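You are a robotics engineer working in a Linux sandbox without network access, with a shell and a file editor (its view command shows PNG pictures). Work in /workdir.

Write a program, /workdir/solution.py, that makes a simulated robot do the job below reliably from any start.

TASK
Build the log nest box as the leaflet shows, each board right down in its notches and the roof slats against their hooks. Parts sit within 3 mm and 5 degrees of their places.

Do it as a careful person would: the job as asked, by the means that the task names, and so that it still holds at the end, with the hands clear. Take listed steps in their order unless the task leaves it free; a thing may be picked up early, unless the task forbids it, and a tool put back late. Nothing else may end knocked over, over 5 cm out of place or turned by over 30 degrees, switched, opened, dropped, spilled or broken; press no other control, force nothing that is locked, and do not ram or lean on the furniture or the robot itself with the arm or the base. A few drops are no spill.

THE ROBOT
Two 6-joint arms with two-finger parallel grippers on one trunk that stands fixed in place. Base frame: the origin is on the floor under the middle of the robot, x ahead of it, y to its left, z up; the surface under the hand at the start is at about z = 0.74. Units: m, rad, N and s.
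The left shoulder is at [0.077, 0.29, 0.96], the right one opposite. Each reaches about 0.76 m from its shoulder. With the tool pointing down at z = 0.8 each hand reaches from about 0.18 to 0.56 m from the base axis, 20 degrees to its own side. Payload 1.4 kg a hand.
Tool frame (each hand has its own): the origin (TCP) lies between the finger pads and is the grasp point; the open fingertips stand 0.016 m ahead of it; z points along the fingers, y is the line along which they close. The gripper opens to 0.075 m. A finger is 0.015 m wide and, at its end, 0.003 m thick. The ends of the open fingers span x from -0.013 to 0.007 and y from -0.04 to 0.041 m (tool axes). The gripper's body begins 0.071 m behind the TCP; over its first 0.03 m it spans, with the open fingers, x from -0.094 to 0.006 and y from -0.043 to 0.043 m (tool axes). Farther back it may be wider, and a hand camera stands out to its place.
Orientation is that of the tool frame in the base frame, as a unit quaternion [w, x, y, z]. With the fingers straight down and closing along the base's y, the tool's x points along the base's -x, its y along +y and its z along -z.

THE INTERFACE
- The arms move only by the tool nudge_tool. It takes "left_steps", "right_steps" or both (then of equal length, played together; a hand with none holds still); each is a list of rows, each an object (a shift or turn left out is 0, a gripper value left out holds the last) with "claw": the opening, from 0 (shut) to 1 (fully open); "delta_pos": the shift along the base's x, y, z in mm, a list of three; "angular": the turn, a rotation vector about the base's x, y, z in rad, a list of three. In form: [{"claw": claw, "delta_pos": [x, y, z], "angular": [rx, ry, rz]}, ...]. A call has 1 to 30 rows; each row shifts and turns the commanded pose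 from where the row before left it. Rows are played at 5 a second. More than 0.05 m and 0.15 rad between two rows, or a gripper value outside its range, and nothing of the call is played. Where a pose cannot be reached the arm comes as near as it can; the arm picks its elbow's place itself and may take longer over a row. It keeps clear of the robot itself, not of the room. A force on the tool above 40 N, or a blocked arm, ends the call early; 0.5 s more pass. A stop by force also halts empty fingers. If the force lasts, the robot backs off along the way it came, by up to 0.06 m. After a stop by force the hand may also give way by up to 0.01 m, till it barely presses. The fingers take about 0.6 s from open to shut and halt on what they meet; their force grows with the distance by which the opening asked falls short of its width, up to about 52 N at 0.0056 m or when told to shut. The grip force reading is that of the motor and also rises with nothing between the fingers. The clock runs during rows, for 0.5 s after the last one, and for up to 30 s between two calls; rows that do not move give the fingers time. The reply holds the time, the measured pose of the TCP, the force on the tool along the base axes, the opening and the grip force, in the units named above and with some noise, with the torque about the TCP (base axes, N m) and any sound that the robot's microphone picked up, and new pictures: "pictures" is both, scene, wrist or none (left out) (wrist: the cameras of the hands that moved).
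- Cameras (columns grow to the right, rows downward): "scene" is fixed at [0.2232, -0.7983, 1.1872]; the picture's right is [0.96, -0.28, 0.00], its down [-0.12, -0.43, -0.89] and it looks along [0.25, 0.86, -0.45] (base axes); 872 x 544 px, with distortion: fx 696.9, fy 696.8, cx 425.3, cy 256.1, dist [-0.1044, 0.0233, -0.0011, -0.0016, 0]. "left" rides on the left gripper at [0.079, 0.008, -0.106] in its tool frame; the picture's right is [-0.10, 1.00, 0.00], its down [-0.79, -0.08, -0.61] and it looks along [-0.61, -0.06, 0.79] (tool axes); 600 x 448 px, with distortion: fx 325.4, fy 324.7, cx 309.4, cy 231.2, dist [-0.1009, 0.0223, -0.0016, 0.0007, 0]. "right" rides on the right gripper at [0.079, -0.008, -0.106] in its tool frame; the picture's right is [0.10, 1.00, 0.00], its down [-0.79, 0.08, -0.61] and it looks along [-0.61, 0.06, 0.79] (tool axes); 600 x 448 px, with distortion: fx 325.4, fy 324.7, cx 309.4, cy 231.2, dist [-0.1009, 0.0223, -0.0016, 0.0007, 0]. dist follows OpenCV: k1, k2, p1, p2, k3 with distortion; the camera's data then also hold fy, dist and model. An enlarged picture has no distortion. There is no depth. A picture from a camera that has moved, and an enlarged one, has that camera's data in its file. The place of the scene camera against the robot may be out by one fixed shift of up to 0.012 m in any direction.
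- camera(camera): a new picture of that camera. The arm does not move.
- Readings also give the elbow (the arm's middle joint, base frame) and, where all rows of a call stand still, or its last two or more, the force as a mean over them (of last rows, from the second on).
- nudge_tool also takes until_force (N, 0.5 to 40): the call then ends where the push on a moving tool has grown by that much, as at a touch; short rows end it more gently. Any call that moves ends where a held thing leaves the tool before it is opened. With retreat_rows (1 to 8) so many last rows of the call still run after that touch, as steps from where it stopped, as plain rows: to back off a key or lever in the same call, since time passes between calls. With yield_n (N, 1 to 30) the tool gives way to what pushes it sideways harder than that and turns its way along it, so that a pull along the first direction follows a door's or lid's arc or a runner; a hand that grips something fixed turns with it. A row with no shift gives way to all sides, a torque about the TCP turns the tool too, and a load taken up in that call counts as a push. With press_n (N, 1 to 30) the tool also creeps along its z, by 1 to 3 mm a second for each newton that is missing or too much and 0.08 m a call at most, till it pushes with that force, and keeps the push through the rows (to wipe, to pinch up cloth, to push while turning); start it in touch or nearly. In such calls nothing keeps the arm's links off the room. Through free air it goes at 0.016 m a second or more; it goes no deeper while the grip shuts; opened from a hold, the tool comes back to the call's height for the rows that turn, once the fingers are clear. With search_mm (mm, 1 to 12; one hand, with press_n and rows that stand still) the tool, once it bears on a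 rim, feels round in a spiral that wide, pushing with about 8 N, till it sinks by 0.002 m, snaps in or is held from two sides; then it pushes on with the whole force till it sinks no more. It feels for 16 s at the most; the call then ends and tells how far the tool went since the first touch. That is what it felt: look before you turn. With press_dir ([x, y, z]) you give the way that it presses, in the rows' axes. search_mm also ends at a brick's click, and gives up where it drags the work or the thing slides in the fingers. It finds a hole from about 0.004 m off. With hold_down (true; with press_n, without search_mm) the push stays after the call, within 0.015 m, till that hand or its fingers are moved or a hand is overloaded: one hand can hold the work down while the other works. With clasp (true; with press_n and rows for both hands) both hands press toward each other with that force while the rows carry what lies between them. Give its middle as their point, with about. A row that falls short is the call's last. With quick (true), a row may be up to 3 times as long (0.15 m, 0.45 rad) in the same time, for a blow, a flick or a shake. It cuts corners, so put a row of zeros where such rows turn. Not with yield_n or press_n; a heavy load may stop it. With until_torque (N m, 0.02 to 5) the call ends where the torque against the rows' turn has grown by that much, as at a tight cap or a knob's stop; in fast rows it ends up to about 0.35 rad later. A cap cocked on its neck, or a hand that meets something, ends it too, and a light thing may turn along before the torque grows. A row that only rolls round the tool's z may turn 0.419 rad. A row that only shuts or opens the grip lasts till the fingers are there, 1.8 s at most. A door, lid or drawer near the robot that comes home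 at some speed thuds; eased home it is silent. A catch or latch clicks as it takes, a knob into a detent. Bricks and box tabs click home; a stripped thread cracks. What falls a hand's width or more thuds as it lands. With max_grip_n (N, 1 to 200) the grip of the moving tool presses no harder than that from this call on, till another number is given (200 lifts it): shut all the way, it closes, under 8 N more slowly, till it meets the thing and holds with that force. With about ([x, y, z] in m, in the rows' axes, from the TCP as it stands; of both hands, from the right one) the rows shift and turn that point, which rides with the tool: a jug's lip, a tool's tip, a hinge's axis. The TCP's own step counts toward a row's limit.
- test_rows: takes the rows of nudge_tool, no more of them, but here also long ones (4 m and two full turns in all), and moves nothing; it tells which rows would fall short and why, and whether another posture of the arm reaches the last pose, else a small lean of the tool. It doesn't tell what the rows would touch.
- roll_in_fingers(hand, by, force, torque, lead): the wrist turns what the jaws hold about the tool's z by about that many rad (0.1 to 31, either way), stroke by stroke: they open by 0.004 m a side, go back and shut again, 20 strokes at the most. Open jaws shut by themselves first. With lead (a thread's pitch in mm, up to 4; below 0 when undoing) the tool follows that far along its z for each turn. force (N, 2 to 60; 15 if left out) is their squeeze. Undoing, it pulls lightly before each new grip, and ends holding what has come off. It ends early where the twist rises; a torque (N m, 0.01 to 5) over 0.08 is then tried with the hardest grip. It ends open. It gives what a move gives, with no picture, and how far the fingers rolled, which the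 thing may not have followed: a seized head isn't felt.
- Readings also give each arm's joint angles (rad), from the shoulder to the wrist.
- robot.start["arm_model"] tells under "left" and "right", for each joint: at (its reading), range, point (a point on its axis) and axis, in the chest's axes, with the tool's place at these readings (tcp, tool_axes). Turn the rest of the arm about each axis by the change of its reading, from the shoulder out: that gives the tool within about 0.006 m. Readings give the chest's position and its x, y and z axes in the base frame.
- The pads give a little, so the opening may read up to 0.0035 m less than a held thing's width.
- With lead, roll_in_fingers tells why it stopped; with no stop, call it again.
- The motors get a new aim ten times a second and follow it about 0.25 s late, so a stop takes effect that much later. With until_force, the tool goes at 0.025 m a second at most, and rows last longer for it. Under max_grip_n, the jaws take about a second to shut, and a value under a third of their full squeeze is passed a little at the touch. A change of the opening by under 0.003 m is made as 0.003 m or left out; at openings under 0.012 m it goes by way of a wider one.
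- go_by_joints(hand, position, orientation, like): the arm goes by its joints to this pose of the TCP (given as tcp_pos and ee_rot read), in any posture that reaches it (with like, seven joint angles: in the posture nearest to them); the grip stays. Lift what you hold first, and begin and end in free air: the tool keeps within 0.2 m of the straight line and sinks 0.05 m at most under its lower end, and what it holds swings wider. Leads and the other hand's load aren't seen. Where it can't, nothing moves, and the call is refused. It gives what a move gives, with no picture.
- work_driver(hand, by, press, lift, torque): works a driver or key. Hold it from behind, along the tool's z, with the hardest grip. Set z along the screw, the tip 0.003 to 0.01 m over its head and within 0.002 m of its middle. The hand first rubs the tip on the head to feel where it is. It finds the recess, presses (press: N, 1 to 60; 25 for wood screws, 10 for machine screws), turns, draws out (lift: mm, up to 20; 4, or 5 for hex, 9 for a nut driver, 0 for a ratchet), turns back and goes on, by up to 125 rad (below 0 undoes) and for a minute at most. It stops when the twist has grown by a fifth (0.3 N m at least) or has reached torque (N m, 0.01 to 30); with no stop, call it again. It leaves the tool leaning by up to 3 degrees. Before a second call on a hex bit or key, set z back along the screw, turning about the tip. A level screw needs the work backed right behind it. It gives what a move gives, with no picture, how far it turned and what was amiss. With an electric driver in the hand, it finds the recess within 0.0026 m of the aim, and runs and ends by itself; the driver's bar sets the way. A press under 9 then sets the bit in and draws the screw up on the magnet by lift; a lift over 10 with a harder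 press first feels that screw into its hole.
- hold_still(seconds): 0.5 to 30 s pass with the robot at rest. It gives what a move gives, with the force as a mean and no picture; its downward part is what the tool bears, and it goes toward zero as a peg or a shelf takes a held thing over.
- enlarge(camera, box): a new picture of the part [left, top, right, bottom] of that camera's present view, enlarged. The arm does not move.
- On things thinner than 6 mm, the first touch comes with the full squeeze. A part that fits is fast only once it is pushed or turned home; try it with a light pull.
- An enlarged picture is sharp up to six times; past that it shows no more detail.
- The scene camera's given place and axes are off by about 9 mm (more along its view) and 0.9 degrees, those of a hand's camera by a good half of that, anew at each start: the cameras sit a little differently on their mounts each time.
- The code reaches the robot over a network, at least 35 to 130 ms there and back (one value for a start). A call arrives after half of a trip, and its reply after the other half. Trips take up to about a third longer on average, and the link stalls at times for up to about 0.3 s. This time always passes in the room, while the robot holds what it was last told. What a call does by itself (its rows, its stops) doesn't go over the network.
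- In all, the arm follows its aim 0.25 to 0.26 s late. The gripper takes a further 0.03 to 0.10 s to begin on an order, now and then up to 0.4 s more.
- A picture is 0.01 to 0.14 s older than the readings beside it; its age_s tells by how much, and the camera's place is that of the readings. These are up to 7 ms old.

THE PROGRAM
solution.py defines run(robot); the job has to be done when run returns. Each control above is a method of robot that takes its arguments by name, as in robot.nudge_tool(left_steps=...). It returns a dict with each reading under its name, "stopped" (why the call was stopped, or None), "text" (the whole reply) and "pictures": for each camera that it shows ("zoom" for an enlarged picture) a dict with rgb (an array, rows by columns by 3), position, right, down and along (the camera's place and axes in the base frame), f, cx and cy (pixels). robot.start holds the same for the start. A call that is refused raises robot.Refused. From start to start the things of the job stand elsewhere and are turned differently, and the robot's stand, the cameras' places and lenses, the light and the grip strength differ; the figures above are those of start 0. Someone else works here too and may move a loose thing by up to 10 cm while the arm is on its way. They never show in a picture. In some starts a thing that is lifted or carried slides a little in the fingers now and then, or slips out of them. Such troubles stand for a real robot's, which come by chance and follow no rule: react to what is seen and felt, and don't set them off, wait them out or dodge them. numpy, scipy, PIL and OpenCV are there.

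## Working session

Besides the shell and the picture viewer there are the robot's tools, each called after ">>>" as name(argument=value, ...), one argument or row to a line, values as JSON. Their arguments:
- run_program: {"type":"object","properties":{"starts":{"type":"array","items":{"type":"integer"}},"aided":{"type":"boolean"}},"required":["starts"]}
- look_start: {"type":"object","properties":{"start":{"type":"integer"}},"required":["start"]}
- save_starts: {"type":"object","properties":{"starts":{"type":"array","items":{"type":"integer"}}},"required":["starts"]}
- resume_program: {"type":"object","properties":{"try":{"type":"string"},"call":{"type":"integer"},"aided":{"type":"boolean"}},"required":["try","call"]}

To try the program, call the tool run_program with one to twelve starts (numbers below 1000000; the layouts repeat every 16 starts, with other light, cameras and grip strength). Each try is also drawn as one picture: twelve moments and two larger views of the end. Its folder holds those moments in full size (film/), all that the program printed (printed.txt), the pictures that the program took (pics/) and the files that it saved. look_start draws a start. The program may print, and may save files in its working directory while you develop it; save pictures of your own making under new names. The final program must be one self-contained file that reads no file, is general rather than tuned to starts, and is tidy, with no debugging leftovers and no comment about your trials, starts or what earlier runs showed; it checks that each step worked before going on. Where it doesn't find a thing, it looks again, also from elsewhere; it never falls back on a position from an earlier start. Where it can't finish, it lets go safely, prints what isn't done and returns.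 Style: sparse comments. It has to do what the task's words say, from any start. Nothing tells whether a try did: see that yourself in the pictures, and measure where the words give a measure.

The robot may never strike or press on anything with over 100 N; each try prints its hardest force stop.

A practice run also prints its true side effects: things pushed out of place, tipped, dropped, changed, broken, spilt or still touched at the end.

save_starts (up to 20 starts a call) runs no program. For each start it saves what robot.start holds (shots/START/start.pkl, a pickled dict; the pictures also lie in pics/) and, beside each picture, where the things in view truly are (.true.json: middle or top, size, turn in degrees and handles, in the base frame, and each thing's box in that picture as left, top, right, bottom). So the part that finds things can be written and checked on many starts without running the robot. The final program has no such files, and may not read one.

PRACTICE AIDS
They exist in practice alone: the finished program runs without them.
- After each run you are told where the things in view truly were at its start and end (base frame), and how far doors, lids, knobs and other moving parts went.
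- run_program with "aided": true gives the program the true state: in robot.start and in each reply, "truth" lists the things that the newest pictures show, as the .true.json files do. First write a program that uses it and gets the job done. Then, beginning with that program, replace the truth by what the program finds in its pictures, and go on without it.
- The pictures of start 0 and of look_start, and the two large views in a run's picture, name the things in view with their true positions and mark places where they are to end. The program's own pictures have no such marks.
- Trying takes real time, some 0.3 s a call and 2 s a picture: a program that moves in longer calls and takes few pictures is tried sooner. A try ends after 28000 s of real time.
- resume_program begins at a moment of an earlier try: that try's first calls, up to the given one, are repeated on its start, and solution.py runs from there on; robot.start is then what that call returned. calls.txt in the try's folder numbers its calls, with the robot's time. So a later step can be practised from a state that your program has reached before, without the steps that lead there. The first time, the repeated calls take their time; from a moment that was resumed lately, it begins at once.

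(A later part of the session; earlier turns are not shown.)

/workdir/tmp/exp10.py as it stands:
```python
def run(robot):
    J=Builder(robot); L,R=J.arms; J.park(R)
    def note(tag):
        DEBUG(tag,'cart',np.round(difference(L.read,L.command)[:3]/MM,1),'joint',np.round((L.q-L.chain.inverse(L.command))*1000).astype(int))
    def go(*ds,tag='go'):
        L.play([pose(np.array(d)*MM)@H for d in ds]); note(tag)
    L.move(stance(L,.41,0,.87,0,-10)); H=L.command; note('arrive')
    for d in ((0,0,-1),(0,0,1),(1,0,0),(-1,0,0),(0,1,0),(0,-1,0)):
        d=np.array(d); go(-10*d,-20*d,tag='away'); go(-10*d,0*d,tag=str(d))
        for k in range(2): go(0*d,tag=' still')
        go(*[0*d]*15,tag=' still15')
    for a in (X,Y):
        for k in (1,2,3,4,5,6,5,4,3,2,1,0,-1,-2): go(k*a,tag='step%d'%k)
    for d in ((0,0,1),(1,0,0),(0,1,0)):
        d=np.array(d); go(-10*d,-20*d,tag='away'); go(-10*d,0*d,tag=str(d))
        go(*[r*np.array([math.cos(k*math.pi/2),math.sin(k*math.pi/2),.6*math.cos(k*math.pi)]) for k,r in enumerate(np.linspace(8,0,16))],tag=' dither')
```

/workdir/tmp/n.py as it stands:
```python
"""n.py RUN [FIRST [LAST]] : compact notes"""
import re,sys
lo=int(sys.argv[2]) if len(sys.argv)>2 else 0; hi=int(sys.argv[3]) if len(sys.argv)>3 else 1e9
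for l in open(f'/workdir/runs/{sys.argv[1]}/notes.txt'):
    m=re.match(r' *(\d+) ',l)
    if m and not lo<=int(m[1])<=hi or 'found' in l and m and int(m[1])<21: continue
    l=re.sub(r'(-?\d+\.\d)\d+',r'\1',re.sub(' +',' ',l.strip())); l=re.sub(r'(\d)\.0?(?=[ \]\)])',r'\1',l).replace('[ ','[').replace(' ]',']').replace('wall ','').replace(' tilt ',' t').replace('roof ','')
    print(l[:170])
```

```bash
cd /workdir && python tmp/pk.py 033 | cut -c1-260 | tail -70; cat tmp/pk.py
```

```text
59 438 l slat 2 (1.0 -2.6 33.9) (2.8 -2.3 1.3) (1.2 -0.3 1.3)
59 505 l slat 2 (-0.7 -0.7 32.0) (2.1 -0.8 0.9) (1.6 -0.0 0.9)
59 562 r ridge 7 (0.1 0.3 29.0) (0.3 1.6 11.6) (1.5 -0.1 13.0) (1.9 -1.1 18.1) (0.7 1.9 18.5)
59 601 r ridge 7 (-0.8 0.1 26.4) (0.4 1.7 11.4) (0.8 -1.1 11.5) (-0.1 -1.3 11.5) (2.8 -0.4 10.5)
65 401 r slat 2 (3.4 0.3 35.3) (1.8 0.6 1.4) (0.8 0.5 0.9)
65 509 l ridge 7 (-0.0 1.9 24.3) (2.1 -0.5 7.3) (1.4 -0.5 8.7) (-1.9 -0.1 8.9) (-0.1 -0.5 8.3)
65 547 l ridge 7 (-0.1 3.2 27.7) (-0.2 0.6 9.8) (-0.5 -0.1 10.0) (-0.4 -3.0 11.5) (-0.4 -2.6 11.6)
65 585 l ridge 2 (0.5 2.2 31.2) (0.3 -1.3 11.4) (-0.3 0.1 1.2)
66 281 l board 2 (0.4 1.3 32.8) (1.1 -2.8 9.8) (-0.2 -0.0 0.4)
66 430 r slat 2 (0.2 -2.1 29.3) (-0.1 -0.8 5.3) (0.7 2.5 0.7)
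66 552 r ridge 7 (-1.0 -2.1 34.6) (0.2 -0.9 11.0) (-0.1 0.9 11.3) (-0.5 1.3 11.1) (0.6 -1.6 5.7)
66 591 r ridge 5 (-1.2 -1.7 28.2) (1.6 0.2 10.0) (1.0 -0.3 6.7) (-2.5 -1.3 15.5) (0.4 -1.0 13.0)
68 98 l board 2 (1.1 0.7 33.3) (0.1 -0.2 9.0) (0.1 -0.1 0.7)
68 203 l board 2 (-0.3 1.6 30.4) (0.2 -2.7 10.1) (0.0 -0.3 0.6)
68 400 r slat 2 (2.6 1.9 35.9) (1.9 -0.7 0.7) (0.7 2.2 0.4)
68 509 l slat 3 (-2.8 2.5 30.5) (2.1 -1.5 0.2) (3.1 -0.7 4.1) (0.8 -1.4 3.1)
68 543 r ridge 2 (-0.8 -0.9 31.8) (0.7 1.1 11.1) (7.6 -0.5 15.1)
69 330 r gable 2 (0.2 -0.9 33.0) (1.2 0.1 9.4) (-0.4 0.2 0.4)
69 356 r slat 3 (0.1 -3.0 33.9) (2.8 1.6 0.8) (2.0 1.5 0.5) (1.1 0.7 0.4)
69 487 r ridge 2 (0.7 -2.2 28.9) (-0.2 0.4 11.2) (0.4 -0.1 1.3)
70 98 l board 2 (1.2 -0.8 33.2) (0.3 0.4 9.3) (-0.6 0.3 0.6)
70 127 l board 2 (0.6 -1.8 28.0) (0.3 0.3 8.2) (-0.5 0.4 0.9)
70 157 l board 2 (-0.1 1.3 33.3) (0.0 0.2 4.9) (-0.1 0.1 0.3)
70 407 l slat 3 (0.2 2.4 33.2) (2.4 -1.3 1.3) (1.9 -0.6 0.7) (0.4 -1.0 -0.0)
70 479 l slat 2 (0.2 3.8 33.2) (2.2 -2.0 0.9) (0.7 -1.4 0.1)
71 344 r gable 2 (-0.3 0.0 31.4) (0.2 0.5 9.0) (-0.4 -0.1 1.6)
71 463 l slat 3 (1.4 -0.1 36.5) (2.5 -0.7 1.8) (3.2 0.6 3.9) (2.3 -3.9 0.5)
73 144 l board 3 (-0.3 1.4 33.9) (1.7 0.2 10.4) (0.3 0.5 8.9) (-0.1 0.4 0.7)
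73 177 l board 2 (-0.2 -0.1 31.8) (1.2 -0.0 9.4) (-0.3 0.2 0.6)
73 444 r slat 2 (-0.6 -1.2 32.2) (1.8 1.8 0.6) (1.6 2.0 0.5)
73 534 r slat 2 (-0.9 1.7 33.4) (-0.8 1.9 1.5) (1.6 0.8 1.1)
74 97 l board 2 (1.4 -5.5 22.9) (0.1 1.0 9.2) (-0.3 0.5 0.7)
74 127 l board 2 (-2.6 0.0 32.8) (3.3 -0.0 10.6) (-0.9 -0.0 0.8)
74 470 r slat 2 (-2.3 3.1 28.0) (-1.4 0.5 5.8) (1.0 -0.7 0.7)
75 136 l board 2 (-0.4 2.0 30.8) (0.2 -0.2 8.3) (0.0 -0.3 0.7)
75 164 l board 2 (-2.9 2.7 23.2) (0.1 0.1 8.4) (0.0 -0.0 0.8)
75 446 l slat 2 (1.5 1.2 35.1) (2.9 -1.5 1.9) (0.9 -0.7 1.3)
75 476 r slat 2 (-0.9 -0.5 32.3) (-0.8 -1.1 3.1) (0.6 1.8 -0.7)
76 81 l board 2 (-0.8 -2.2 32.9) (0.4 0.1 8.9) (0.1 0.4 0.5)
76 166 l board 2 (-0.6 3.0 29.9) (0.1 -0.5 8.6) (-0.2 -0.2 0.9)
76 455 r slat 3 (0.3 2.9 36.2) (0.2 0.8 3.8) (2.3 3.1 0.1) (1.6 -0.2 -0.0)
76 530 r ridge 2 (-1.6 0.1 27.4) (0.1 -0.5 11.2) (-0.1 0.1 1.6)
board 120 entry/down mean (-0.2 0.1 31.6 0.1 -0.0 1.6) sd (1.0 1.5 3.1 0.4 0.4 2.7)
gable 24 entry/down mean (0.3 0.1 31.8 0.2 -0.1 1.7) sd (0.7 1.0 2.9 0.4 0.3 2.3)
slat 48 entry/down mean (0.4 1.2 33.2 0.9 -0.3 1.3) sd (1.7 2.3 2.2 1.1 1.4 1.1)
ridge 17 entry/down mean (-0.5 0.0 28.9 0.3 0.2 6.8) sd (0.7 1.4 2.5 0.7 0.8 4.6)
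"""pk.py NNN : the placements that needed more than one touch"""
import re,sys,glob,numpy as np
v=lambda l:np.array(re.search(r'\[([^\]]*)\]',l)[1].split(),float)
f1=lambda a:'('+' '.join('%.1f'%x for x in a)+')'
ALL={}
for f in sorted(glob.glob(f'/workdir/runs/{sys.argv[1]}*/notes.txt')):
    seq=[];kind=''
    for l in open(f):
        if ' take ' in l: kind=l.split('(')[0].split()[-1]; side=l.split()[2][0]
        if 'entry' in l: seq=[v(l)]; at=l.split()[0]
        if 'down [' in l: seq.append(v(l))
        if ('placed' in l or 'go down' in l) and len(seq)>1:
            ALL.setdefault(kind,[]).append(np.r_[seq[0],seq[1]])
            if len(seq)>2 and len(sys.argv)<3: print(f.split('start')[1].split('/')[0],at,side,kind,len(seq)-1,*map(f1,seq[:5]))
            seq=[]
for k,a in ALL.items(): print(k,len(a),'entry/down mean',f1(np.mean(a,0)),'sd',f1(np.std(a,0)))
```

```bash
cd /workdir && cat src/g_plan.py
```

```text
# ---------------------------------------------------------------- the house, and ways to take hold of its parts

Slot = collections.namedtuple("Slot", "shape local stage spare", defaults=[0.0])
Grasp = collections.namedtuple("Grasp", "tool width opening cost")
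Hold = collections.namedtuple("Hold", "arm grasp twin")

LEANS = {0: 0.1, -10: 0.0, -20: 0.1, -30: 0.4, -38: 0.9, -46: 2.0, 10: 0.5, 20: 1.0, 30: 1.6, 38: 2.6}
HOVER, HANDOVER, HOPELESS = 0.045, 6.0, 40.0


def make_slots():
    """Where the parts belong on the floor, in the leaflet's order."""
    slots = []
    for k in range(5):
        board = shift(y=52 * MM, z=(34.8 + 20 * k) * MM)
        slots += [Slot(BOARD, turn(Z * (90 * (k + 1) + side) * DEG) @ board, k) for side in (0, 180)]
    slots += [Slot(GABLE, shift(y=side * MM, z=115 * MM), 5) for side in (52, -52)]
    for stage, up, spare in ((6, 19, 3.5), (7, 57, 7)):
        slat = shift(72 * MM, 0, 132 * MM) @ turn(Y * 35 * DEG) @ shift(-up * MM) @ turn(Z * 90 * DEG)
        slots += [Slot(SLAT, turn(Z * side * DEG) @ slat, stage, spare * MM) for side in (0, 180)]
    return slots + [Slot(RIDGE, shift(z=159.8 * MM) @ turn(Z * 90 * DEG), 8)]


def make_grasps(width, places, margins, rolls=(0,), yaws=(0,), leans=LEANS, cost=0.0, rank=0.2):
    """Grasps with the fingertips at (x, y, z) mm, in a part's axes rolled about its length, at various leans of the hand."""
    hands = {lean: shift(z=0.06 * MM * abs(lean)) @ DOWN @ turn(Y * lean * DEG) @ shift(-1.5 * MM, 0, -16 * MM) for lean in leans}
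    return [Grasp(turn(X * roll * DEG) @ pose(np.array(place) * MM) @ turn(Z * yaw * DEG) @ hands[lean],
                  width * MM, min(width + margin, 75) * MM, cost + LEANS[lean] + rank * k + (margins[0] - margin) * 0.08)
            for (k, place), margin, roll, yaw, lean in itertools.product(enumerate(places), margins, rolls, yaws, leans)]


def make_ends(width, x, z, margins):
    """Grasps at a part's end, which leave room for the other hand."""
    return [grasp for side, leans in ((-x, (-20, -30, -38, -46)), (x, (0, 10, 20, 30)))
            for grasp in make_grasps(width, [(side, 0, z)], margins, leans=leans, cost=0.5)]


def make_pickups():
    """Grasps that are good only for lifting a part that has fallen over and passing it to the other hand."""
    pick, both = functools.partial(make_grasps, cost=0.5, rank=0), (0, 180)
    ears = [(x, y, -3) for y in (17, -21) for x in (65.25, -65.25)]
    return {
        BOARD: (pick(39.5, [(x, 0, -4) for x in (36, -36, 65, -65)], (18, 10), [-90])
                + pick(13.5, ears[:2], (9,), [-90], [90], (0, 10, 20, 30), cost=1.5)
                + pick(13.5, ears[2:], (9,), [-90], [90], (-20, -30, -38), cost=1.5)),
        GABLE: pick(62.8, [(9, -31.4, -4), (-9, -31.4, -4)], (12,), [-90], both),
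        SLAT: pick(38, [(x, 0, -8) for x in (40, -40, 62, -62)], (18, 9), [180]),
        RIDGE: (pick(12.5, [(x, -31, 10) for x in (40, -40, 62, -62)], (16,), [-90], both)
                + pick(12, [(36, 0, -16), (-36, 0, -16)], (20,), [180])),
    }


def make_shoves(shape):
    """Places just behind a resting part's end from which the fingertips can push it along."""
    shoves = []
    for rest in shape.rests:
        corners = apply(rest, shape.corners) / MM
        low, high = corners.min(0), corners.max(0)
        place = low[0] - 15, (low[1] + high[1]) / 2, min(0.3 * high[2], 12)
        grasps = make_grasps(0, [place], (round(0.45 * (high[1] - low[1])), 0), yaws=(0, 180))
        shoves += [grasp._replace(tool=inv(rest) @ grasp.tool) for grasp in grasps]
    return shoves


SLOTS = make_slots()
GRASPS = {
    FLOOR: make_grasps(12, [(x, y, 17.5) for x in (-15, 10) for y in (52, -52)], (20,)),
    BOARD: make_grasps(12, [(-15, 0, -3), (0, 0, -3), (-30, 0, -3), (15, 0, -3)], (22,)),
    GABLE: make_grasps(12, [(-27, 0, 20), (24, 0, 20), (-38, 0, 16)], (22,)),
    SLAT: make_grasps(38, [(-15, 0, -1.5), (0, 0, -1.5), (-32, 0, -1.5), (15, 0, -1.5)], (18, 9)),
    RIDGE: make_grasps(42, [(-15, 0, 25.5), (0, 0, 25.5), (-32, 0, 25.5), (20, 0, 25.5)], (18, 9)),
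}
ENDS = {BOARD: make_ends(12, 56, -5, (22,)), GABLE: make_ends(12, 52, 12, (22,)),
        SLAT: make_ends(38, 56, -2, (18, 9)), RIDGE: make_ends(42, 56, 23, (18,))}
PICKUPS = {shape: GRASPS[shape] + ENDS[shape] + more for shape, more in make_pickups().items()}
SHOVES = {shape: make_shoves(shape) for shape in PICKUPS}


def tool_poses(shape, T, grasps):
    """The tool's pose for every twin pose of a part and every grasp."""
    return T[..., None, None, :, :] @ shape.twins[:, None] @ np.array([g.tool for g in grasps])


def raised(T, height):
    """Tool poses backed off as nearly upward as the fingers can slide along what lies between them."""
    away = Z - T[..., :3, 1] * T[..., 2:3, 1]
    T = T.copy()
    T[..., :3, 3] += height * away / (np.linalg.norm(away, axis=-1, keepdims=True) + 1e-9)
    return T


def backed(T, way):
    return T @ shift(z=-way)


def lowest(shape, poses):
    return (poses[..., 2, :3] @ shape.corners.T).min(-1) + poses[..., 2, 3]


def overreach(shape, poses):
    """How far a shape goes into the space behind the mat, where the leaflet leans."""
    return np.maximum(-lowest(shape, turn(Y * 63 * DEG) @ shift(-0.57, 0, -MAT) @ poses), 0)


def room_for(arm, hand, tools, obstacles):
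    """How far the hand and the forearm stay from the obstacles at each of these poses."""
    room, forearm = clearance(hand, tools, obstacles), arm.chain.forearm(tools)
    for body in obstacles:
        points = apply(inv(body.T), forearm.reshape(-1, 3))
        room = np.minimum(room, body.shape.distance(points).reshape(forearm.shape[:2]).min(0) - 0.04)
    # The robot guards its trunk by its readings, not by where the hand truly is.
    return np.minimum(room, clearance(hand, arm.chain.forward(arm.joints_for(tools)[0]), [Body(TRUNK, np.eye(4))]))


def strain(arm, tools, least=0.003):
    """What it costs the arm to come down to each of these tool poses, for all that its reach says."""
    slack = np.minimum(arm.slack(tools), arm.slack(raised(tools, HOVER)) + 0.002)
    cost = 40 * np.maximum(0.025 - slack, 0) + arm.reluctance(tools)
    return np.where((slack > least) & (tools[..., 2, 2] < -0.5), cost, np.inf)


def crowding(arm, gap, tools, obstacles, ground=MAT, least=0.003):
    """The same for the room around the hand."""
    hand, way = make_hand(round(gap / MM)), np.concatenate([raised(tools, h) for h in (0, 0.02, HOVER)])
    room = room_for(arm, hand, way, obstacles).reshape(3, -1).min(0)
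    cost = 120 * np.maximum(0.012 - room, 0) + 30 * overreach(hand, tools)
    return np.where((room > least) & (lowest(hand, tools) > ground - 0.002), cost, np.inf)


def reach_costs(arm, shape, T, table=GRASPS, least=0.003):
    return np.array([g.cost for g in table[shape]]) + strain(arm, tool_poses(shape, T, table[shape]), least)


def grasp_costs(arm, shape, T, obstacles, table=GRASPS):
    """What each twin pose and grasp of a part at T costs this arm."""
    costs, tools = reach_costs(arm, shape, T, table), tool_poses(shape, T, table[shape])
    openings = np.array([g.opening for g in table[shape]])
    for gap in set(openings):
        which = np.isfinite(costs) & (openings == gap)
        if which.any():
            costs[which] += crowding(arm, gap, tools[which], obstacles, min(lowest(shape, T), MAT))
    return costs


def transfer_costs(picks, places):
    """The cost of bringing each part to each slot, from each arm's costs by grasp at both ends."""
    direct = [(a[:, None, :b.shape[-1]] + b[..., None, :, :]).min(-1) for a, b in zip(picks, places)]
    passed = np.min(picks, (0, -1))[:, None] + np.min(places, (0, -1))[..., None, :] + HANDOVER
    return np.minimum(np.min(direct + [passed], 0), HOPELESS)


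def site_costs(arms, sites, parts):
    """How awkward the building would be with the floor at each of these sites."""
    total = np.zeros(len(sites))
    for shape in (BOARD, GABLE, SLAT, RIDGE):
        some = [p for p in parts if p.shape is shape]
        if not some:
            continue
        slots = sites[:, None] @ np.array([s.local for s in SLOTS if s.shape is shape])
        picks = [np.array([grasp_costs(arm, shape, p.T, [], PICKUPS).min(0) for p in some]) for arm in arms]
        chunks = np.array_split(slots, 1 + len(slots) // 40)
        places = [np.concatenate([reach_costs(arm, shape, c, least=0.008).min(-2) for c in chunks]) for arm in arms]
        total += [c[linear_sum_assignment(c)].sum() for c in transfer_costs(picks, places)]
        total += HOPELESS * np.isinf(np.min(places, (0, 3))).sum(1)
        for part in some:
            points = apply(part.T, np.outer((-0.05, 0, 0.05), X))[None] - sites[:, None, :3, 3]
            room = np.linalg.norm(np.maximum(np.abs(points @ sites[:, :3, :2]) - FLOOR.high[:2], 0), axis=2).min(1)
            total += 8 * (np.maximum((0.045 if shape is BOARD else 0.075) - room, 0) / 0.025) ** 2
    return total


def closeness(shape, local, gap):
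    """What each twin pose and grasp costs a second hand for its nearness to one that holds the part at `local`."""
    meets = tool_poses(shape, local, GRASPS[shape] + ENDS[shape])
    hand = make_hand(round(GRASPS[shape][0].opening / MM))
    first = [Body(make_hand(round(gap / MM) + 12), backed(np.eye(4), way)) for way in (0, HOVER)]
    apart = np.min([clearance(hand, backed(meets.reshape(-1, 4, 4), way), first) for way in (0, HOVER)], 0)
    return np.where(apart > 0.016, 150 * (0.03 - apart), np.inf).reshape(meets.shape[:2])


@functools.lru_cache(None)
def passes(shape):
    return np.array([closeness(shape, inv(g.tool), g.width).min(0) + g.cost + HANDOVER for g in ENDS[shape]])


def hold_costs(shape, places):
    """Adds to each arm's costs of placing by each grasp those of holding the part at an end and passing it on."""
    costs = np.c_[places, np.full((2, len(ENDS[shape])), np.inf)]
    for _ in range(3):
        costs = np.c_[places, (passes(shape) + costs[::-1, None]).min(2)]
    return costs


def find_meeting(giver, taker, shape, local, costs, obstacles, peril):
    """Where one hand can pass a part that it holds at `local` to the other: the cost, its pose there, and the new hold."""
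    grasps = GRASPS[shape] + ENDS[shape]
    meets, hand = tool_poses(shape, local, grasps), make_hand(round(grasps[0].opening / MM))
    spots = RANDOM.uniform([0.3, -0.22, 0.88], [0.5, 0.22, 1.08], (16000, 3))
    poses = pose(spots, Rotation.from_quat(RANDOM.standard_normal((len(spots), 4))).as_matrix())
    poses = poses[giver.slack(poses) > 0.025]
    options, risks = [], peril(poses @ local) + 5 * (poses[:, 2, 3] - 0.9)
    for twin, g in zip(*np.unravel_index(np.argsort(costs, None)[:24], costs.shape)):
        ends = [(giver, poses), (taker, poses @ meets[twin, g])]
        slack = np.min([arm.slack(backed(T, way)) for arm, T in ends for way in (0, HOVER)], 0)
        total = costs[twin, g] + risks + 25 * np.maximum(0.07 - slack, 0)
        total += sum(T[:, 2, 2] + 1 + arm.reluctance(T) for arm, T in ends)
        options += [(total[k], twin, g, k) for k in np.flatnonzero((slack > 0.025) & np.isfinite(total))]
    for cost, twin, g, k in sorted(options)[:150]:
        mine, yours = (np.array([T, backed(T, 2 * HOVER)]) for T in (poses[k], poses[k] @ meets[twin, g]))
        room = [room_for(giver, hand, mine, obstacles + taker.bodies(yours[0])[1:]), clearance(shape, mine @ local, obstacles),
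                room_for(taker, hand, yours, obstacles + giver.bodies(mine[0])[1:])]
        if np.min(room) > 0.025 and lowest(hand, np.r_[mine, yours]).min() > MAT + 0.08:
            return cost, poses[k], Hold(taker, grasps[g], shape.twins[twin])
    return np.inf, None, None


def viewpoints(arm, spot, distances, tilts, count):
    """Random tool poses from which the camera looks at a spot past the fingers."""
    R = Rotation.from_euler("ZYZ", RANDOM.uniform(*zip((-math.pi, math.pi), tilts, (-math.pi, math.pi)), (count, 3))).as_matrix()
    eyes = spot + RANDOM.uniform(*distances, (count, 1)) * R[:, :, 2]
    return pose(eyes, R) @ DOWN @ turn(X * -18 * DEG) @ inv(arm.camera.local)


def best_viewpoint(arm, tools, costs, obstacles):
    hand, costs = make_hand(75), costs + arm.reluctance(tools) + 0.15 * np.linalg.norm(arm.joints_for(tools)[0] - arm.q, axis=1)
    free = (arm.slack(tools) > 0.012) & (lowest(hand, tools) > MAT + 0.1) & (overreach(hand, tools) == 0)
    usable = np.flatnonzero(free & np.isfinite(costs))
    usable = usable[np.argsort(costs[usable])[:80]]
    usable = usable[room_for(arm, hand, tools[usable], obstacles) > 0.025] if len(usable) else usable
    return (costs[usable[0]], tools[usable[0]]) if len(usable) else (np.inf, None)


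def find_vantage(arm, spot, distance, obstacles):
    """The cost of looking steeply down on a spot, and the tool's pose for it."""
    tools = viewpoints(arm, spot, (distance, 1.5 * distance), (0, 0.8), 3000)
    back = (tools @ arm.camera.local)[:, :3, 3] - spot
    ranges = np.linalg.norm(back, axis=1)
    return best_viewpoint(arm, tools, 2 * np.arccos(back[:, 2] / ranges) ** 2 + 2 * ranges / distance, obstacles)


def find_outlook(arm, points, obstacles):
    """A tool pose, well off to the arm's own side, from which the camera sees all these points at a low angle."""
    spot = points.mean(0)
    tools = np.concatenate([[arm.T], viewpoints(arm, spot, (0.3, 0.54), (0.85, 1.3), 20000)])
    cameras = tools @ arm.camera.local
    rays, back = (points - cameras[:, None, :3, 3]) @ cameras[:, :3, :3], cameras[:, :3, 3] - spot
    framed = np.all(np.abs(rays[..., :2] + [0, 0.35] * rays[..., 2:]) < [0.85, 0.32] * rays[..., 2:], (1, 2))
    aside = arm.sign * (tools[:, 1, 3] - spot[1])
    costs = 25 * (back[:, 2] / np.linalg.norm(back, axis=1) - 0.4) ** 2 + 15 * np.maximum(0.34 - aside, 0)
    costs += 25 * np.maximum(0.06 - arm.slack(tools), 0)
    costs[0] -= 2
    return best_viewpoint(arm, tools, np.where(framed & (aside > 0.12), costs, np.inf), obstacles)[1]


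def find_route(arm, goal, hand, obstacles, inland, tries=0):
    """Stations on a short way to the goal that keeps the hand and what it holds clear of everything."""
    def room(poses):
        space, low = room_for(arm, hand, poses, obstacles), lowest(hand, poses)
        if arm.held:
            carried = poses @ arm.held.local
            space = np.minimum(space, clearance(arm.held.shape, carried, obstacles))
            low = np.minimum(low, lowest(arm.held.shape, carried))
        return space, low

    def clear(i, j):
        poses = arm.poses_for(np.linspace(joints[i], joints[j], 2 + int(lengths[i, j] * 2.5)))
        gone = np.linalg.norm((poses[:, None] - ends)[..., :2, :] @ [0.06, 0, 0, 1], axis=2)
        space, low = room(poses)
        return (np.all(space > np.minimum(0.022 - 0.003 * tries, (end_space - 0.002 + 0.3 * gone).min(1)))
                and np.all(low > np.minimum(MAT + 0.07 - 0.008 * tries, (end_low - 0.004 + 0.5 * gone).min(1))))

    ends = np.array([arm.T, goal])
    end_space, end_low = room(ends)
    nodes = [away(T, way) for T in ends for way in (0.03, 0.06, 0.1) for away in (raised, backed)]
    for share, straight, lift, pull, tilt in RANDOM.uniform([-0.6, 0, 0, -0.03, -0.1], [1.6, 1, 0.2, 0.1, 0.6], (240 + 100 * tries, 5)):
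        shares = np.clip([1 - share, share], 0, 1)
        T = arm.poses_for(shares @ arm.joints_for(ends)[0])
        T[:3, 3] += straight * (shares @ ends[:, :3, 3] - T[:3, 3])
        out = (T[:3, 3] - arm.chain.point[0]) * [1, 1, 0]
        jitter = tries * RANDOM.standard_normal(6) * [0.015, 0.015, 0.015, 0.08, 0.08, 0.15]
        nodes.append(nudged(T, np.r_[lift * Z - pull * out / norm(out), tilt * np.cross(out, Z) / norm(out)] + jitter))
    nodes = np.array(nodes)
    if arm.held:
        nodes = nodes[inland(nodes @ arm.held.local) > min(0.06, *inland(ends @ arm.held.local)) - 0.01 - 0.03 * tries]
    nodes = np.concatenate([ends, nodes[arm.slack(nodes, 0.002) > 0.004]])
    nodes = nodes[room(nodes)[0] >= min(0.02, end_space.min())][:76]
    joints = arm.joints_for(nodes)[0]
    lengths = 1 + np.linalg.norm((joints[:, None] - joints) * [10, 9, 8, 6, 6, 5], axis=2)
    checked = set()
    for _ in range(300):
        before = shortest_path(lengths, indices=1, return_predecessors=True)[1]
        if before[0] < 0:
            break
        path = [0]
        while path[-1] != 1:
            path.append(before[path[-1]])
        blocked = next((leg for leg in zip(path, path[1:]) if leg not in checked and (checked.add(leg) or not clear(*leg))), None)
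        if blocked is None:
            return nodes[path[1:]]
        lengths[blocked] = lengths[blocked[::-1]] = np.inf
    if tries < 4:
        return find_route(arm, goal, hand, obstacles, inland, tries + 1)
    raise Slipped(f"no clear way for the {arm.side} hand")
```

```bash
cd /workdir && ls runs | tail -14; python tmp/n.py 033_start65 495 600 | cut -c1-200 | grep -v outlook | head -90
```

```text
031_start67
032_start0
033_start59
033_start65
033_start66
033_start68
033_start69
033_start70
033_start71
033_start72
033_start73
033_start74
033_start75
033_start76
495 take left ridge (339.1 190.1 830.1 | 118.2 t56.4) tool (347.1 220.7 858.4 | -78 t30.5) moved [0.4 0.2 -1.4]
499 gap 41.3 [-0.5 -1 -1.8] [0.4 -0.1 0]
506 watch True [-1 -0.1 -0.4 0.3 0.9 -0]
506 hover True [-1.7 2.1 42.3]
509 watch True [0.3 -0.2 -0.9 0.1 0 -0]
509 entry True [-0 1.8 24.2]
510 line 28 [-0.2 -0.4 -28.6] [-0.4 -0.1 0.3]
511 line 19 [0.5 -0.1 -17.4] [-0.5 -0.2 0.1]
512 line 14 [0 0.3 -15.9] [-0.4 -0 -0]
515 watch True [-0.9 -0.3 -1.2 0 1.2 -0.1]
515 down [2 -0.5 7.3] [-0.5 3.1 -0.4] play [1.3 -0.3]
519 watch True [-1.8 -0.2 -0 0.4 0.7 0.2]
519 down [1.3 -0.5 8.7] [0.8 0 -0.1] play [1.3 -0.7]
523 watch True [0.3 0.2 0 0.1 -0.1 -0]
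523 down [-1.8 -0.1 8.8] [0.3 -0.1 -0.1] play [1.5 -0.8]
527 watch True [0.5 -0.2 0 0.1 -0.3 0.1]
527 down [-0.1 -0.4 8.3] [0.3 -0.3 -0.2] play [1.4 -1.3]
531 watch True [0.5 -0 -0 0 -0.2 0.1]
531 down [0 -0.2 8.1] [-0.2 -0.3 -0] play [1.3 -1.5]
535 watch True [0.2 0.2 -0.1 0 -0.1 -0]
535 down [0.8 -0.3 7.3] [-0.3 -0.9 -0] play [1.6 -1.1]
539 watch True [-0.1 -0.2 -0.1 -0 0 -0.3]
539 down [-1.6 0.2 2.5] [-0.3 1.1 0] play [1.1 -1.2]
541 TROUBLE the ridge would not go down
544 watch True [0.6 0 -0.7 -0.2 0 0]
544 hover True [-1.3 4.4 39]
547 watch True [-0.1 0 -0.2 -0 0 0]
547 entry True [-0 3.1 27.7]
548 line 28 [0.4 -1.1 -29.3] [-0.1 -0.6 -0.1]
549 line 19 [-0.3 -0.8 -21.4] [-0.1 -0.5 -0.2]
550 line 14 [-0.3 -0.6 -12.8] [-0.1 -0.3 0.1]
553 watch True [-0.2 -0.5 0 -0.1 0.1 -0.3]
553 down [-0.1 0.5 9.7] [-0.7 1.6 -0.2] play [1.8 -1.4]
557 watch True [-0 -0.1 -0 -0.2 0 -0.1]
557 down [-0.4 -0.1 10] [-0.2 1.3 0.3] play [1.8 -1.6]
561 watch True [-0.3 -0.4 0 -0.1 0 -0]
561 down [-0.3 -2.9 11.5] [-0.8 -0.1 -0] play [2.1 -1.8]
565 watch True [-0.1 -0 0.1 -0.1 0 -0.1]
565 down [-0.3 -2.6 11.6] [-0.4 -0 0.1] play [2.6 -1.7]
569 watch True [0.5 -0.1 -0 -0 -0.1 -0]
569 down [-0.4 0.3 9.8] [0.4 1.7 -0.9] play [2.5 -1.8]
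573 watch True [0.1 -0.5 -0.2 -0 -0.1 0]
573 down [4.5 -0.2 9.7] [-0.3 -0.3 0.1] play [1.9 -1.9]
577 watch True [0 -0.2 0 -0.1 -0.1 -0]
577 down [0.3 -1.2 11.5] [0.3 -0.1 0] play [2.1 -1.8]
579 TROUBLE the ridge would not go down
582 watch True [0.8 -0 -0.6 -0.2 -0 0]
582 hover True [-1.1 2.8 35.8]
585 watch True [0.1 -0 -0.2 -0 -0 0]
585 entry True [0.5 2.2 31.1]
586 line 28 [-0.6 -1.9 -28.8] [-0.1 -0.5 0]
587 line 26 [-0.2 -0.8 -29.1] [0 -0.3 -0]
588 line 19 [-0.5 -0.1 -20.2] [0.1 -0.2 -0.2]
589 line 14 [0.1 0.4 -14.2] [-0 0.1 -0]
592 watch True [-0.3 -0.4 0.5 -0.2 -0.2 0]
592 down [0.3 -1.3 11.3] [-0.7 -0.1 -0.5] play [1.5 -2.3]
596 watch True [-0 -0.1 0.2 -0.1 -0.1 0]
596 down [-0.3 0 1.2] [0.2 0 0.4] play [1.6 -2.1]
596 square [1.5 -2 -0]
597 square [1.5 -2 -0]
598 square [1.5 -2 -0]
```

```bash
cd /workdir && ls tmp/exp*.py; grep -l "search_mm\|wiggle\|dither\|rock" tmp/exp*.py tmp/src_*/*.py old*/*.py 2>/dev/null | head -20; cat build.py; cat tmp/hooks.py
```

```text
tmp/exp10.py
tmp/exp11.py
tmp/exp2.py
tmp/exp20.py
tmp/exp21.py
tmp/exp3.py
tmp/exp30.py
tmp/exp4.py
tmp/exp5.py
tmp/exp6.py
tmp/exp7.py
tmp/exp8.py
tmp/exp9.py
tmp/exp10.py
tmp/exp9.py
"""build.py [final | dev | EXPERIMENT.py] [RUN CALL to resume from]: joins src/*.py into solution.py"""
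import glob,re,sys
mode=sys.argv[1] if len(sys.argv)>1 else 'dev'
s=''.join(open(f).read() for f in sorted(glob.glob('/workdir/src/[a-z]_*.py')))
if mode=='final':
    s=re.sub(r'(?m)^ *if DEBUG: .*\n','',s); assert 'DEBUG' not in s
else:
    if mode!='dev': s+='\n\n'+open(mode).read()
    if len(sys.argv)>2: s+='\nSTATE=(%s,%r)\n'%(sys.argv[3],open(f'/workdir/runs/{sys.argv[2]}/state_{sys.argv[3]}.txt').read())
    s+=open('/workdir/tmp/hooks.py').read()
compile(s,'solution.py','exec'); open('/workdir/solution.py','w').write(s); print(len(s.splitlines()),'lines')


import pickle, time, traceback
np.set_printoptions(precision=2, suppress=True, linewidth=170)
NOTES, VERBOSE = [], False


def fmt(T):
    return '(%.1f %.1f %.1f | %.1f tilt %.1f)' % (*(T[:3, 3] * 1000), heading(T) / DEG, math.acos(min(1, abs(T[2, 2]))) / DEG)


def DEBUG(*a):
    NOTES.append(' '.join(str(fmt(x) if isinstance(x, np.ndarray) and x.shape == (4, 4) else '%.2f' % x if isinstance(x, float) else x) for x in a))
    FILE.write('%3d %s\n' % (FIRST + len(CALLS), NOTES[-1])); FILE.flush()


def bare(r):
    return {**r, 'pictures': {k: {a: b for a, b in p.items() if a != 'rgb'} for k, p in r.get('pictures', {}).items()}}


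CALLS = []


class Recorder:
    def __init__(self, robot):
        self.robot, self.start, self.Refused = robot, robot.start, robot.Refused

    def __getattr__(self, name):
        def call(**k):
            t = time.time()
            try:
                r = getattr(self.robot, name)(**k)
            except self.Refused as e:
                CALLS.append((name, k, str(e), time.time() - t)); DEBUG('REFUSED', str(e)[:200])
                raise
            CALLS.append((name, k, bare(r), time.time() - t))
            if name == 'nudge_tool' and 'out of reach' in r['text']: DEBUG('REACH', r['text'].split('out of reach')[1][35:130].split('\n')[0])
            if r.get('stopped'): DEBUG('STOPPED', r['stopped'], r['text'][:200].replace('\n', ' '))
            return r
        return call


import io, base64, zlib
FIRST = 0


globals().update({'SLOT%d' % k: s for k, s in enumerate(SLOTS)})


def named():
    return {k: v for k, v in globals().items() if isinstance(v, (Shape, type, Slot))}


class Packer(pickle.Pickler):
    def persistent_id(self, obj):
        if isinstance(obj, Recorder): return 'robot'
        if isinstance(obj, (Shape, type, Slot)): return next((k for k, v in named().items() if v is obj), None)


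def unpack(text, robot):
    u = pickle.Unpickler(io.BytesIO(zlib.decompress(base64.b64decode(text))))
    u.persistent_load = lambda k: robot if k == 'robot' else globals()[k]
    return u.load()


def snapshot(bench):
    f = io.BytesIO(); Packer(f).dump(bench)
    open('state_%d.txt' % (FIRST + len(CALLS)), 'wb').write(base64.b64encode(zlib.compress(f.getvalue())))


plain_step = Builder.step
Builder.step = lambda self: (snapshot(self.bench), plain_step(self))[1]
inner_run = run
if 'STATE' in globals():
    FIRST = STATE[0]

    def inner_run(robot):
        global Bench
        bench, real = unpack(STATE[1], robot), Bench
        Bench = lambda robot: bench
        builder = Builder(robot)
        Bench = real
        resumed(builder) if "resumed" in globals() else builder.build()
        builder.wind_up()


def run(robot):
    global FILE
    FILE = open('notes.txt', 'w')
    t = time.time()
    try:
        inner_run(Recorder(robot))
    except Exception:
        print(traceback.format_exc()[-900:]); DEBUG(traceback.format_exc())
    finally:
        print('calls %d, real %.0f s, in calls %.0f s' % (len(CALLS), time.time() - t, sum(c[3] for c in CALLS)))
        pickle.dump((robot.start, CALLS), open('log.pkl', 'wb'))
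```

```bash
cd /workdir && python tmp/n.py 033_start59 555 660 | cut -c1-200 | grep -v "outlook\|watch" | head -50; python tmp/n.py 033_start66 545 700 | cut -c1-200 | grep -v "outlook\|watch" | head -60
```

```text
555 gap 40.9 [0.5 0.4 -0.4] [-0 -0 0.1]
559 hover True [-4.6 -1 45.4]
562 entry True [0.1 0.2 29]
563 line 28 [-0.2 -0.3 -27.3] [0.2 -0.5 0.1]
564 line 19 [-0.2 -0.5 -17.7] [0.2 -0.6 0.2]
565 line 14 [-0.6 0.5 -14.2] [0 -0.4 -0]
566 line 12 [-0.1 0 -12.9] [0.1 -0.4 -0.1]
569 down [0.3 1.6 11.6] [1.2 -0 0.5] play [-0 -0]
573 refind ridge (485.1 -43.1 922.3 | -7.5 t1.4) 73.3 93.8 0.4 [0.1 0.1 -5.1]
573 refind ridge (485.1 -43.1 922.3 | -7.5 t1.4) 73.3 93.8 0.4 [0.1 0.1 -5.1]
573 refind ridge (485.1 -43 922.2 | -7.6 t1.6) 68.9 93.3 0.4 [0.1 0.2 -5.2]
573 down [1.5 -0.1 12.9] [0.3 1.4 -0.3] play [-0.1 0.2]
577 down [1.9 -1 18.1] [0.3 -1.4 -0.5] play [-0.3 0.5]
581 down [0.7 1.8 18.4] [0.7 -0.5 0.1] play [-0.8 0.4]
585 down [-2.8 -0.5 9.2] [-0.2 -0.2 -0.1] play [-0.1 -0.1]
589 down [-1.6 0.1 8.9] [0 -0.1 -0] play [-0.6 -0.4]
593 down [0.8 -0 7.1] [-0.2 -0.6 -0.1] play [-1.4 -0.1]
595 TROUBLE the ridge would not go down
598 hover True [-4.1 1.3 45.1]
601 entry True [-0.7 0.1 26.4]
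602 line 28 [-0.5 0.2 -27.8] [0 -0.7 0.1]
603 line 19 [0.3 0.5 -19] [0 -0.7 -0]
604 line 14 [0.1 -0.2 -15.4] [-0 -0.6 0]
607 down [0.3 1.6 11.4] [1.1 -0 0.1] play [-0.8 -0.6]
611 down [0.8 -1 11.5] [0.1 -0 -0.2] play [-1.3 -0.6]
615 down [-0 -1.2 11.4] [-0.1 -0 0.1] play [-1 -0.9]
619 down [2.8 -0.4 10.4] [0 -1.2 -0.5] play [-1.5 -1]
622 refind ridge (483.9 -40.7 926.4 | -7.6 t2) 67.1 103 0.4 [-2.1 0.2 -0.8]
622 refind ridge (483.8 -40.7 926.4 | -7.6 t2.1) 66.1 103 0.4 [-2.1 0.2 -0.8]
622 refind ridge (483.9 -40.7 926.5 | -7.6 t2) 67.9 103 0.4 [-2 0.2 -0.7]
623 down [-0.9 0.1 17.3] [0.6 1.6 -0.6] play [-1.1 -0.3]
627 down [2.6 4 19.1] [1 0 0.3] play [-0.6 -1]
631 down [-1 -0.7 1.3] [-0.8 -0 -0] play [-0.4 0]
631 square [0.3 0.7 0]
632 square [0.3 0.7 0]
637 placed [0.1 0.2 1.3] [-0 -0 0.3] 0 (484.1 -41.7 749.5 | 82.4 t0.1)
637 inspect [480 -71.7 899.4] right (472.1 -126 1012.3 | 91.6 t27.5)
640 inspect [488.1 -12.1 899.5] right (483.5 -50.7 1010.4 | 95.7 t19.7)
642 end [-0.4 0.1 0.8] [0 -0.5 0.7] [-0.1 0.7 1] [0.4 0.4 1.2] [-1.3 0.3 0.9] [1.5 0.4 1.4] [0.2 0 1.4]
549 hover True [1.4 4.7 44.9]
552 entry True [-0.9 -2.1 34.6]
553 line 28 [0.5 1.5 -26.7] [0.3 0 0.2]
554 line 26 [-0.2 0.3 -25.6] [-0.2 -0.1 -0]
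555 line 19 [0.1 0.3 -19.2] [-0 -0.2 -0]
556 line 14 [0.1 0.3 -11.7] [0 -0.1 0]
559 down [0.2 -0.8 10.9] [-0.8 -0 -0.1] play [1.1 -0]
563 down [-0.1 0.9 11.2] [-0.4 0 0.1] play [1.4 -0]
567 down [-0.4 1.3 11.1] [-0.4 -0 0.1] play [1.4 -0.1]
571 down [0.5 -1.6 5.6] [0.2 -1.4 0.2] play [1.9 -0.8]
575 down [1.3 -1.5 6.1] [0.4 -1 0.2] play [1.3 -1.1]
579 down [1.4 -1.1 6.4] [-0.5 -1.2 0] play [1 -0.9]
583 down [-1.2 -0.5 9.6] [-0.5 -0.9 0.1] play [1.8 0]
585 TROUBLE the ridge would not go down
588 hover True [-2.2 -0.9 44.2]
591 entry True [-1.1 -1.7 28.1]
592 line 28 [0.5 0.7 -27.2] [0.2 -0.1 0]
593 line 19 [0 -0.3 -17.7] [0.1 0 0.1]
594 line 14 [-0.1 -0.1 -16.1] [0.1 0 0.1]
597 down [1.5 0.1 9.9] [-0.3 1.3 0.2] play [1.6 0.1]
600 refind ridge (427.4 -64.5 916.2 | 60.1 t5.3) 92.7 118.9 0.4 [-2 -3.1 -1.4]
600 refind ridge (427.4 -64.5 916.2 | 60.1 t5.3) 92.4 119.9 0.4 [-2 -3.2 -1.4]
600 refind ridge (427.4 -64.5 916.2 | 60.1 t5.3) 92.7 118.9 0.4 [-1.9 -3.2 -1.3]
601 down [1 -0.2 6.7] [0.4 4.9 0.3] play [1.5 0.2]
604 refind ridge (426.4 -66.8 924.6 | 59.6 t2.8) 78.6 120.6 0.4 [-1.6 -2.3 -0.7]
604 refind ridge (426.4 -66.8 924.6 | 59.6 t2.8) 78.4 120.6 0.4 [-1.6 -2.3 -0.7]
604 refind ridge (426.5 -66.8 924.6 | 59.6 t2.8) 79.3 119.6 0.4 [-1.5 -2.3 -0.7]
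605 down [-2.5 -1.3 15.5] [-0.1 2.9 -0.7] play [2.1 0]
608 refind slat (451.2 -77.1 915.4 | 60.5 t36.1) 17.7 23.3 0.6 [-0.6 -0.5 0.4]
608 refind slat (450.7 -79.2 915 | 60 t34.7) 14.9 22.4 0.6 [-1.1 -2.6 0]
608 refind ridge (428.7 -65.2 922.6 | 59.9 t5.7) 69.7 116.6 0.4 [-2.2 -3.6 -1.7]
608 refind ridge (428.7 -65.3 922.6 | 59.9 t5.7) 67.4 119.5 0.4 [-2.2 -3.7 -1.7]
608 refind ridge (428.8 -65.2 922.6 | 59.8 t5.6) 71 116.6 0.4 [-2.1 -3.6 -1.7]
609 down [0.3 -1 12.9] [-0.5 5.7 -0.5] play [2.2 -0.6]
613 down [-2.5 -0.7 1.2] [-0.5 -0.4 -0.2] play [1.2 -0.1]
613 square [-1 -0.8 0]
614 square [-1 -0.8 0]
619 placed [0.1 0.1 1.1] [0.2 -0 -0] 0 (426.4 -66.1 749.6 | -29.7 t0.1)
619 inspect [400.2 -51.2 899.6] right (371.3 -33.1 1019.6 | -28.9 t20.1)
622 inspect [452.4 -81 899.6] right (421.1 -59.7 1015.2 | -25.3 t21.6)
624 end [-0.2 0.3 0.6] [-0.2 1.2 0.7] [1.7 0.2 0.7] [-0.7 0.3 0.7] [0.4 -0.4 1.3] [-1.7 0.1 0.7] [0.2 0.1 1.1]
627 take left slat (404.9 -52.2 915 | 60.3 t34.8) tool (442.7 32.7 928.4 | -119.7 t34.8) moved [-0.1 -0.1 -0]
632 tap 1.4 2.1 [-0.1 -1.5 -0.3]
634 tap 1.4 2.1 [-1.1 -0 0.4]
636 tap 1.4 -0 [0 0.5 0.2]
638 tap 1.4 0 [-1 -0.4 0.3]
640 tap 1.4 -0.8 [-1.1 -0.5 0.4]
642 tap 1.4 -1.6 [-0.9 0.7 0.8]
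644 tap -1.5 0.2 [-1.2 1.1 0.2]
645 inspect [400.3 -51.4 899.6] left (399.4 -7.8 1024.5 | -100 t21.7)
647 inspect [452.5 -81.1 899.6] left (441.4 -25.7 1021.1 | -105.2 t27)
649 end [-0.5 0.4 0.7] [-0.2 1.1 0.6] [1.1 0.3 0.6] [-0.5 0.2 0.8] [1.1 -0.3 1.2] [1.7 0.1 0.7] [-0 0.1 1.1]
```

```bash
cd /workdir && ls -la tmp/exp*.py; grep -n "search_mm\|wiggle\|dither\|rock" tmp/exp9.py tmp/exp10.py; cat tmp/exp30.py | head -60; ls runs/033_start59/state_* | tr '\n' ' '
```

```text
-rw-r--r-- 1 agent agent  967 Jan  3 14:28 tmp/exp10.py
-rw-r--r-- 1 agent agent 3652 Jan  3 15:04 tmp/exp11.py
-rw-r--r-- 1 agent agent 2548 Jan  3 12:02 tmp/exp2.py
-rw-r--r-- 1 agent agent   12 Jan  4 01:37 tmp/exp20.py
-rw-r--r-- 1 agent agent  563 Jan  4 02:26 tmp/exp21.py
-rw-r--r-- 1 agent agent  470 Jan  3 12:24 tmp/exp3.py
-rw-r--r-- 1 agent agent  121 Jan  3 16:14 tmp/exp30.py
-rw-r--r-- 1 agent agent 3253 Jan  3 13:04 tmp/exp4.py
-rw-r--r-- 1 agent agent  477 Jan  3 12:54 tmp/exp5.py
-rw-r--r-- 1 agent agent  980 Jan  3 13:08 tmp/exp6.py
-rw-r--r-- 1 agent agent  988 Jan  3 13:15 tmp/exp7.py
-rw-r--r-- 1 agent agent  565 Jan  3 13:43 tmp/exp8.py
-rw-r--r-- 1 agent agent 2117 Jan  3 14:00 tmp/exp9.py
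tmp/exp9.py:21:                        arm.play([arm.command]*2,press_n=6,search_mm=5,press_dir=[0,0,-1]); text=CALLS[-1][2]['text']; arm.command=arm.read
tmp/exp10.py:16:        go(*[r*np.array([math.cos(k*math.pi/2),math.sin(k*math.pi/2),.6*math.cos(k*math.pi)]) for k,r in enumerate(np.linspace(8,0,16))],tag=' dither')
def resumed(builder):
    for p in builder.bench.parts:
        p.fitted = p.parent is builder.floor
    builder.build()
runs/033_start59/state_121.txt runs/033_start59/state_145.txt runs/033_start59/state_171.txt runs/033_start59/state_20.txt runs/033_start59/state_201.txt runs/033_start59/state_224.txt runs/033_start59/state_249.txt runs/033_start59/state_274.txt runs/033_start59/state_279.txt runs/033_start59/state_306.txt runs/033_start59/state_333.txt runs/033_start59/state_360.txt runs/033_start59/state_386.txt runs/033_start59/state_413.txt runs/033_start59/state_431.txt runs/033_start59/state_454.txt runs/033_start59/state_479.txt runs/033_start59/state_498.txt runs/033_start59/state_522.txt runs/033_start59/state_550.txt runs/033_start59/state_595.txt runs/033_start59/state_79.txt runs/033_start59/state_92.txt 
```

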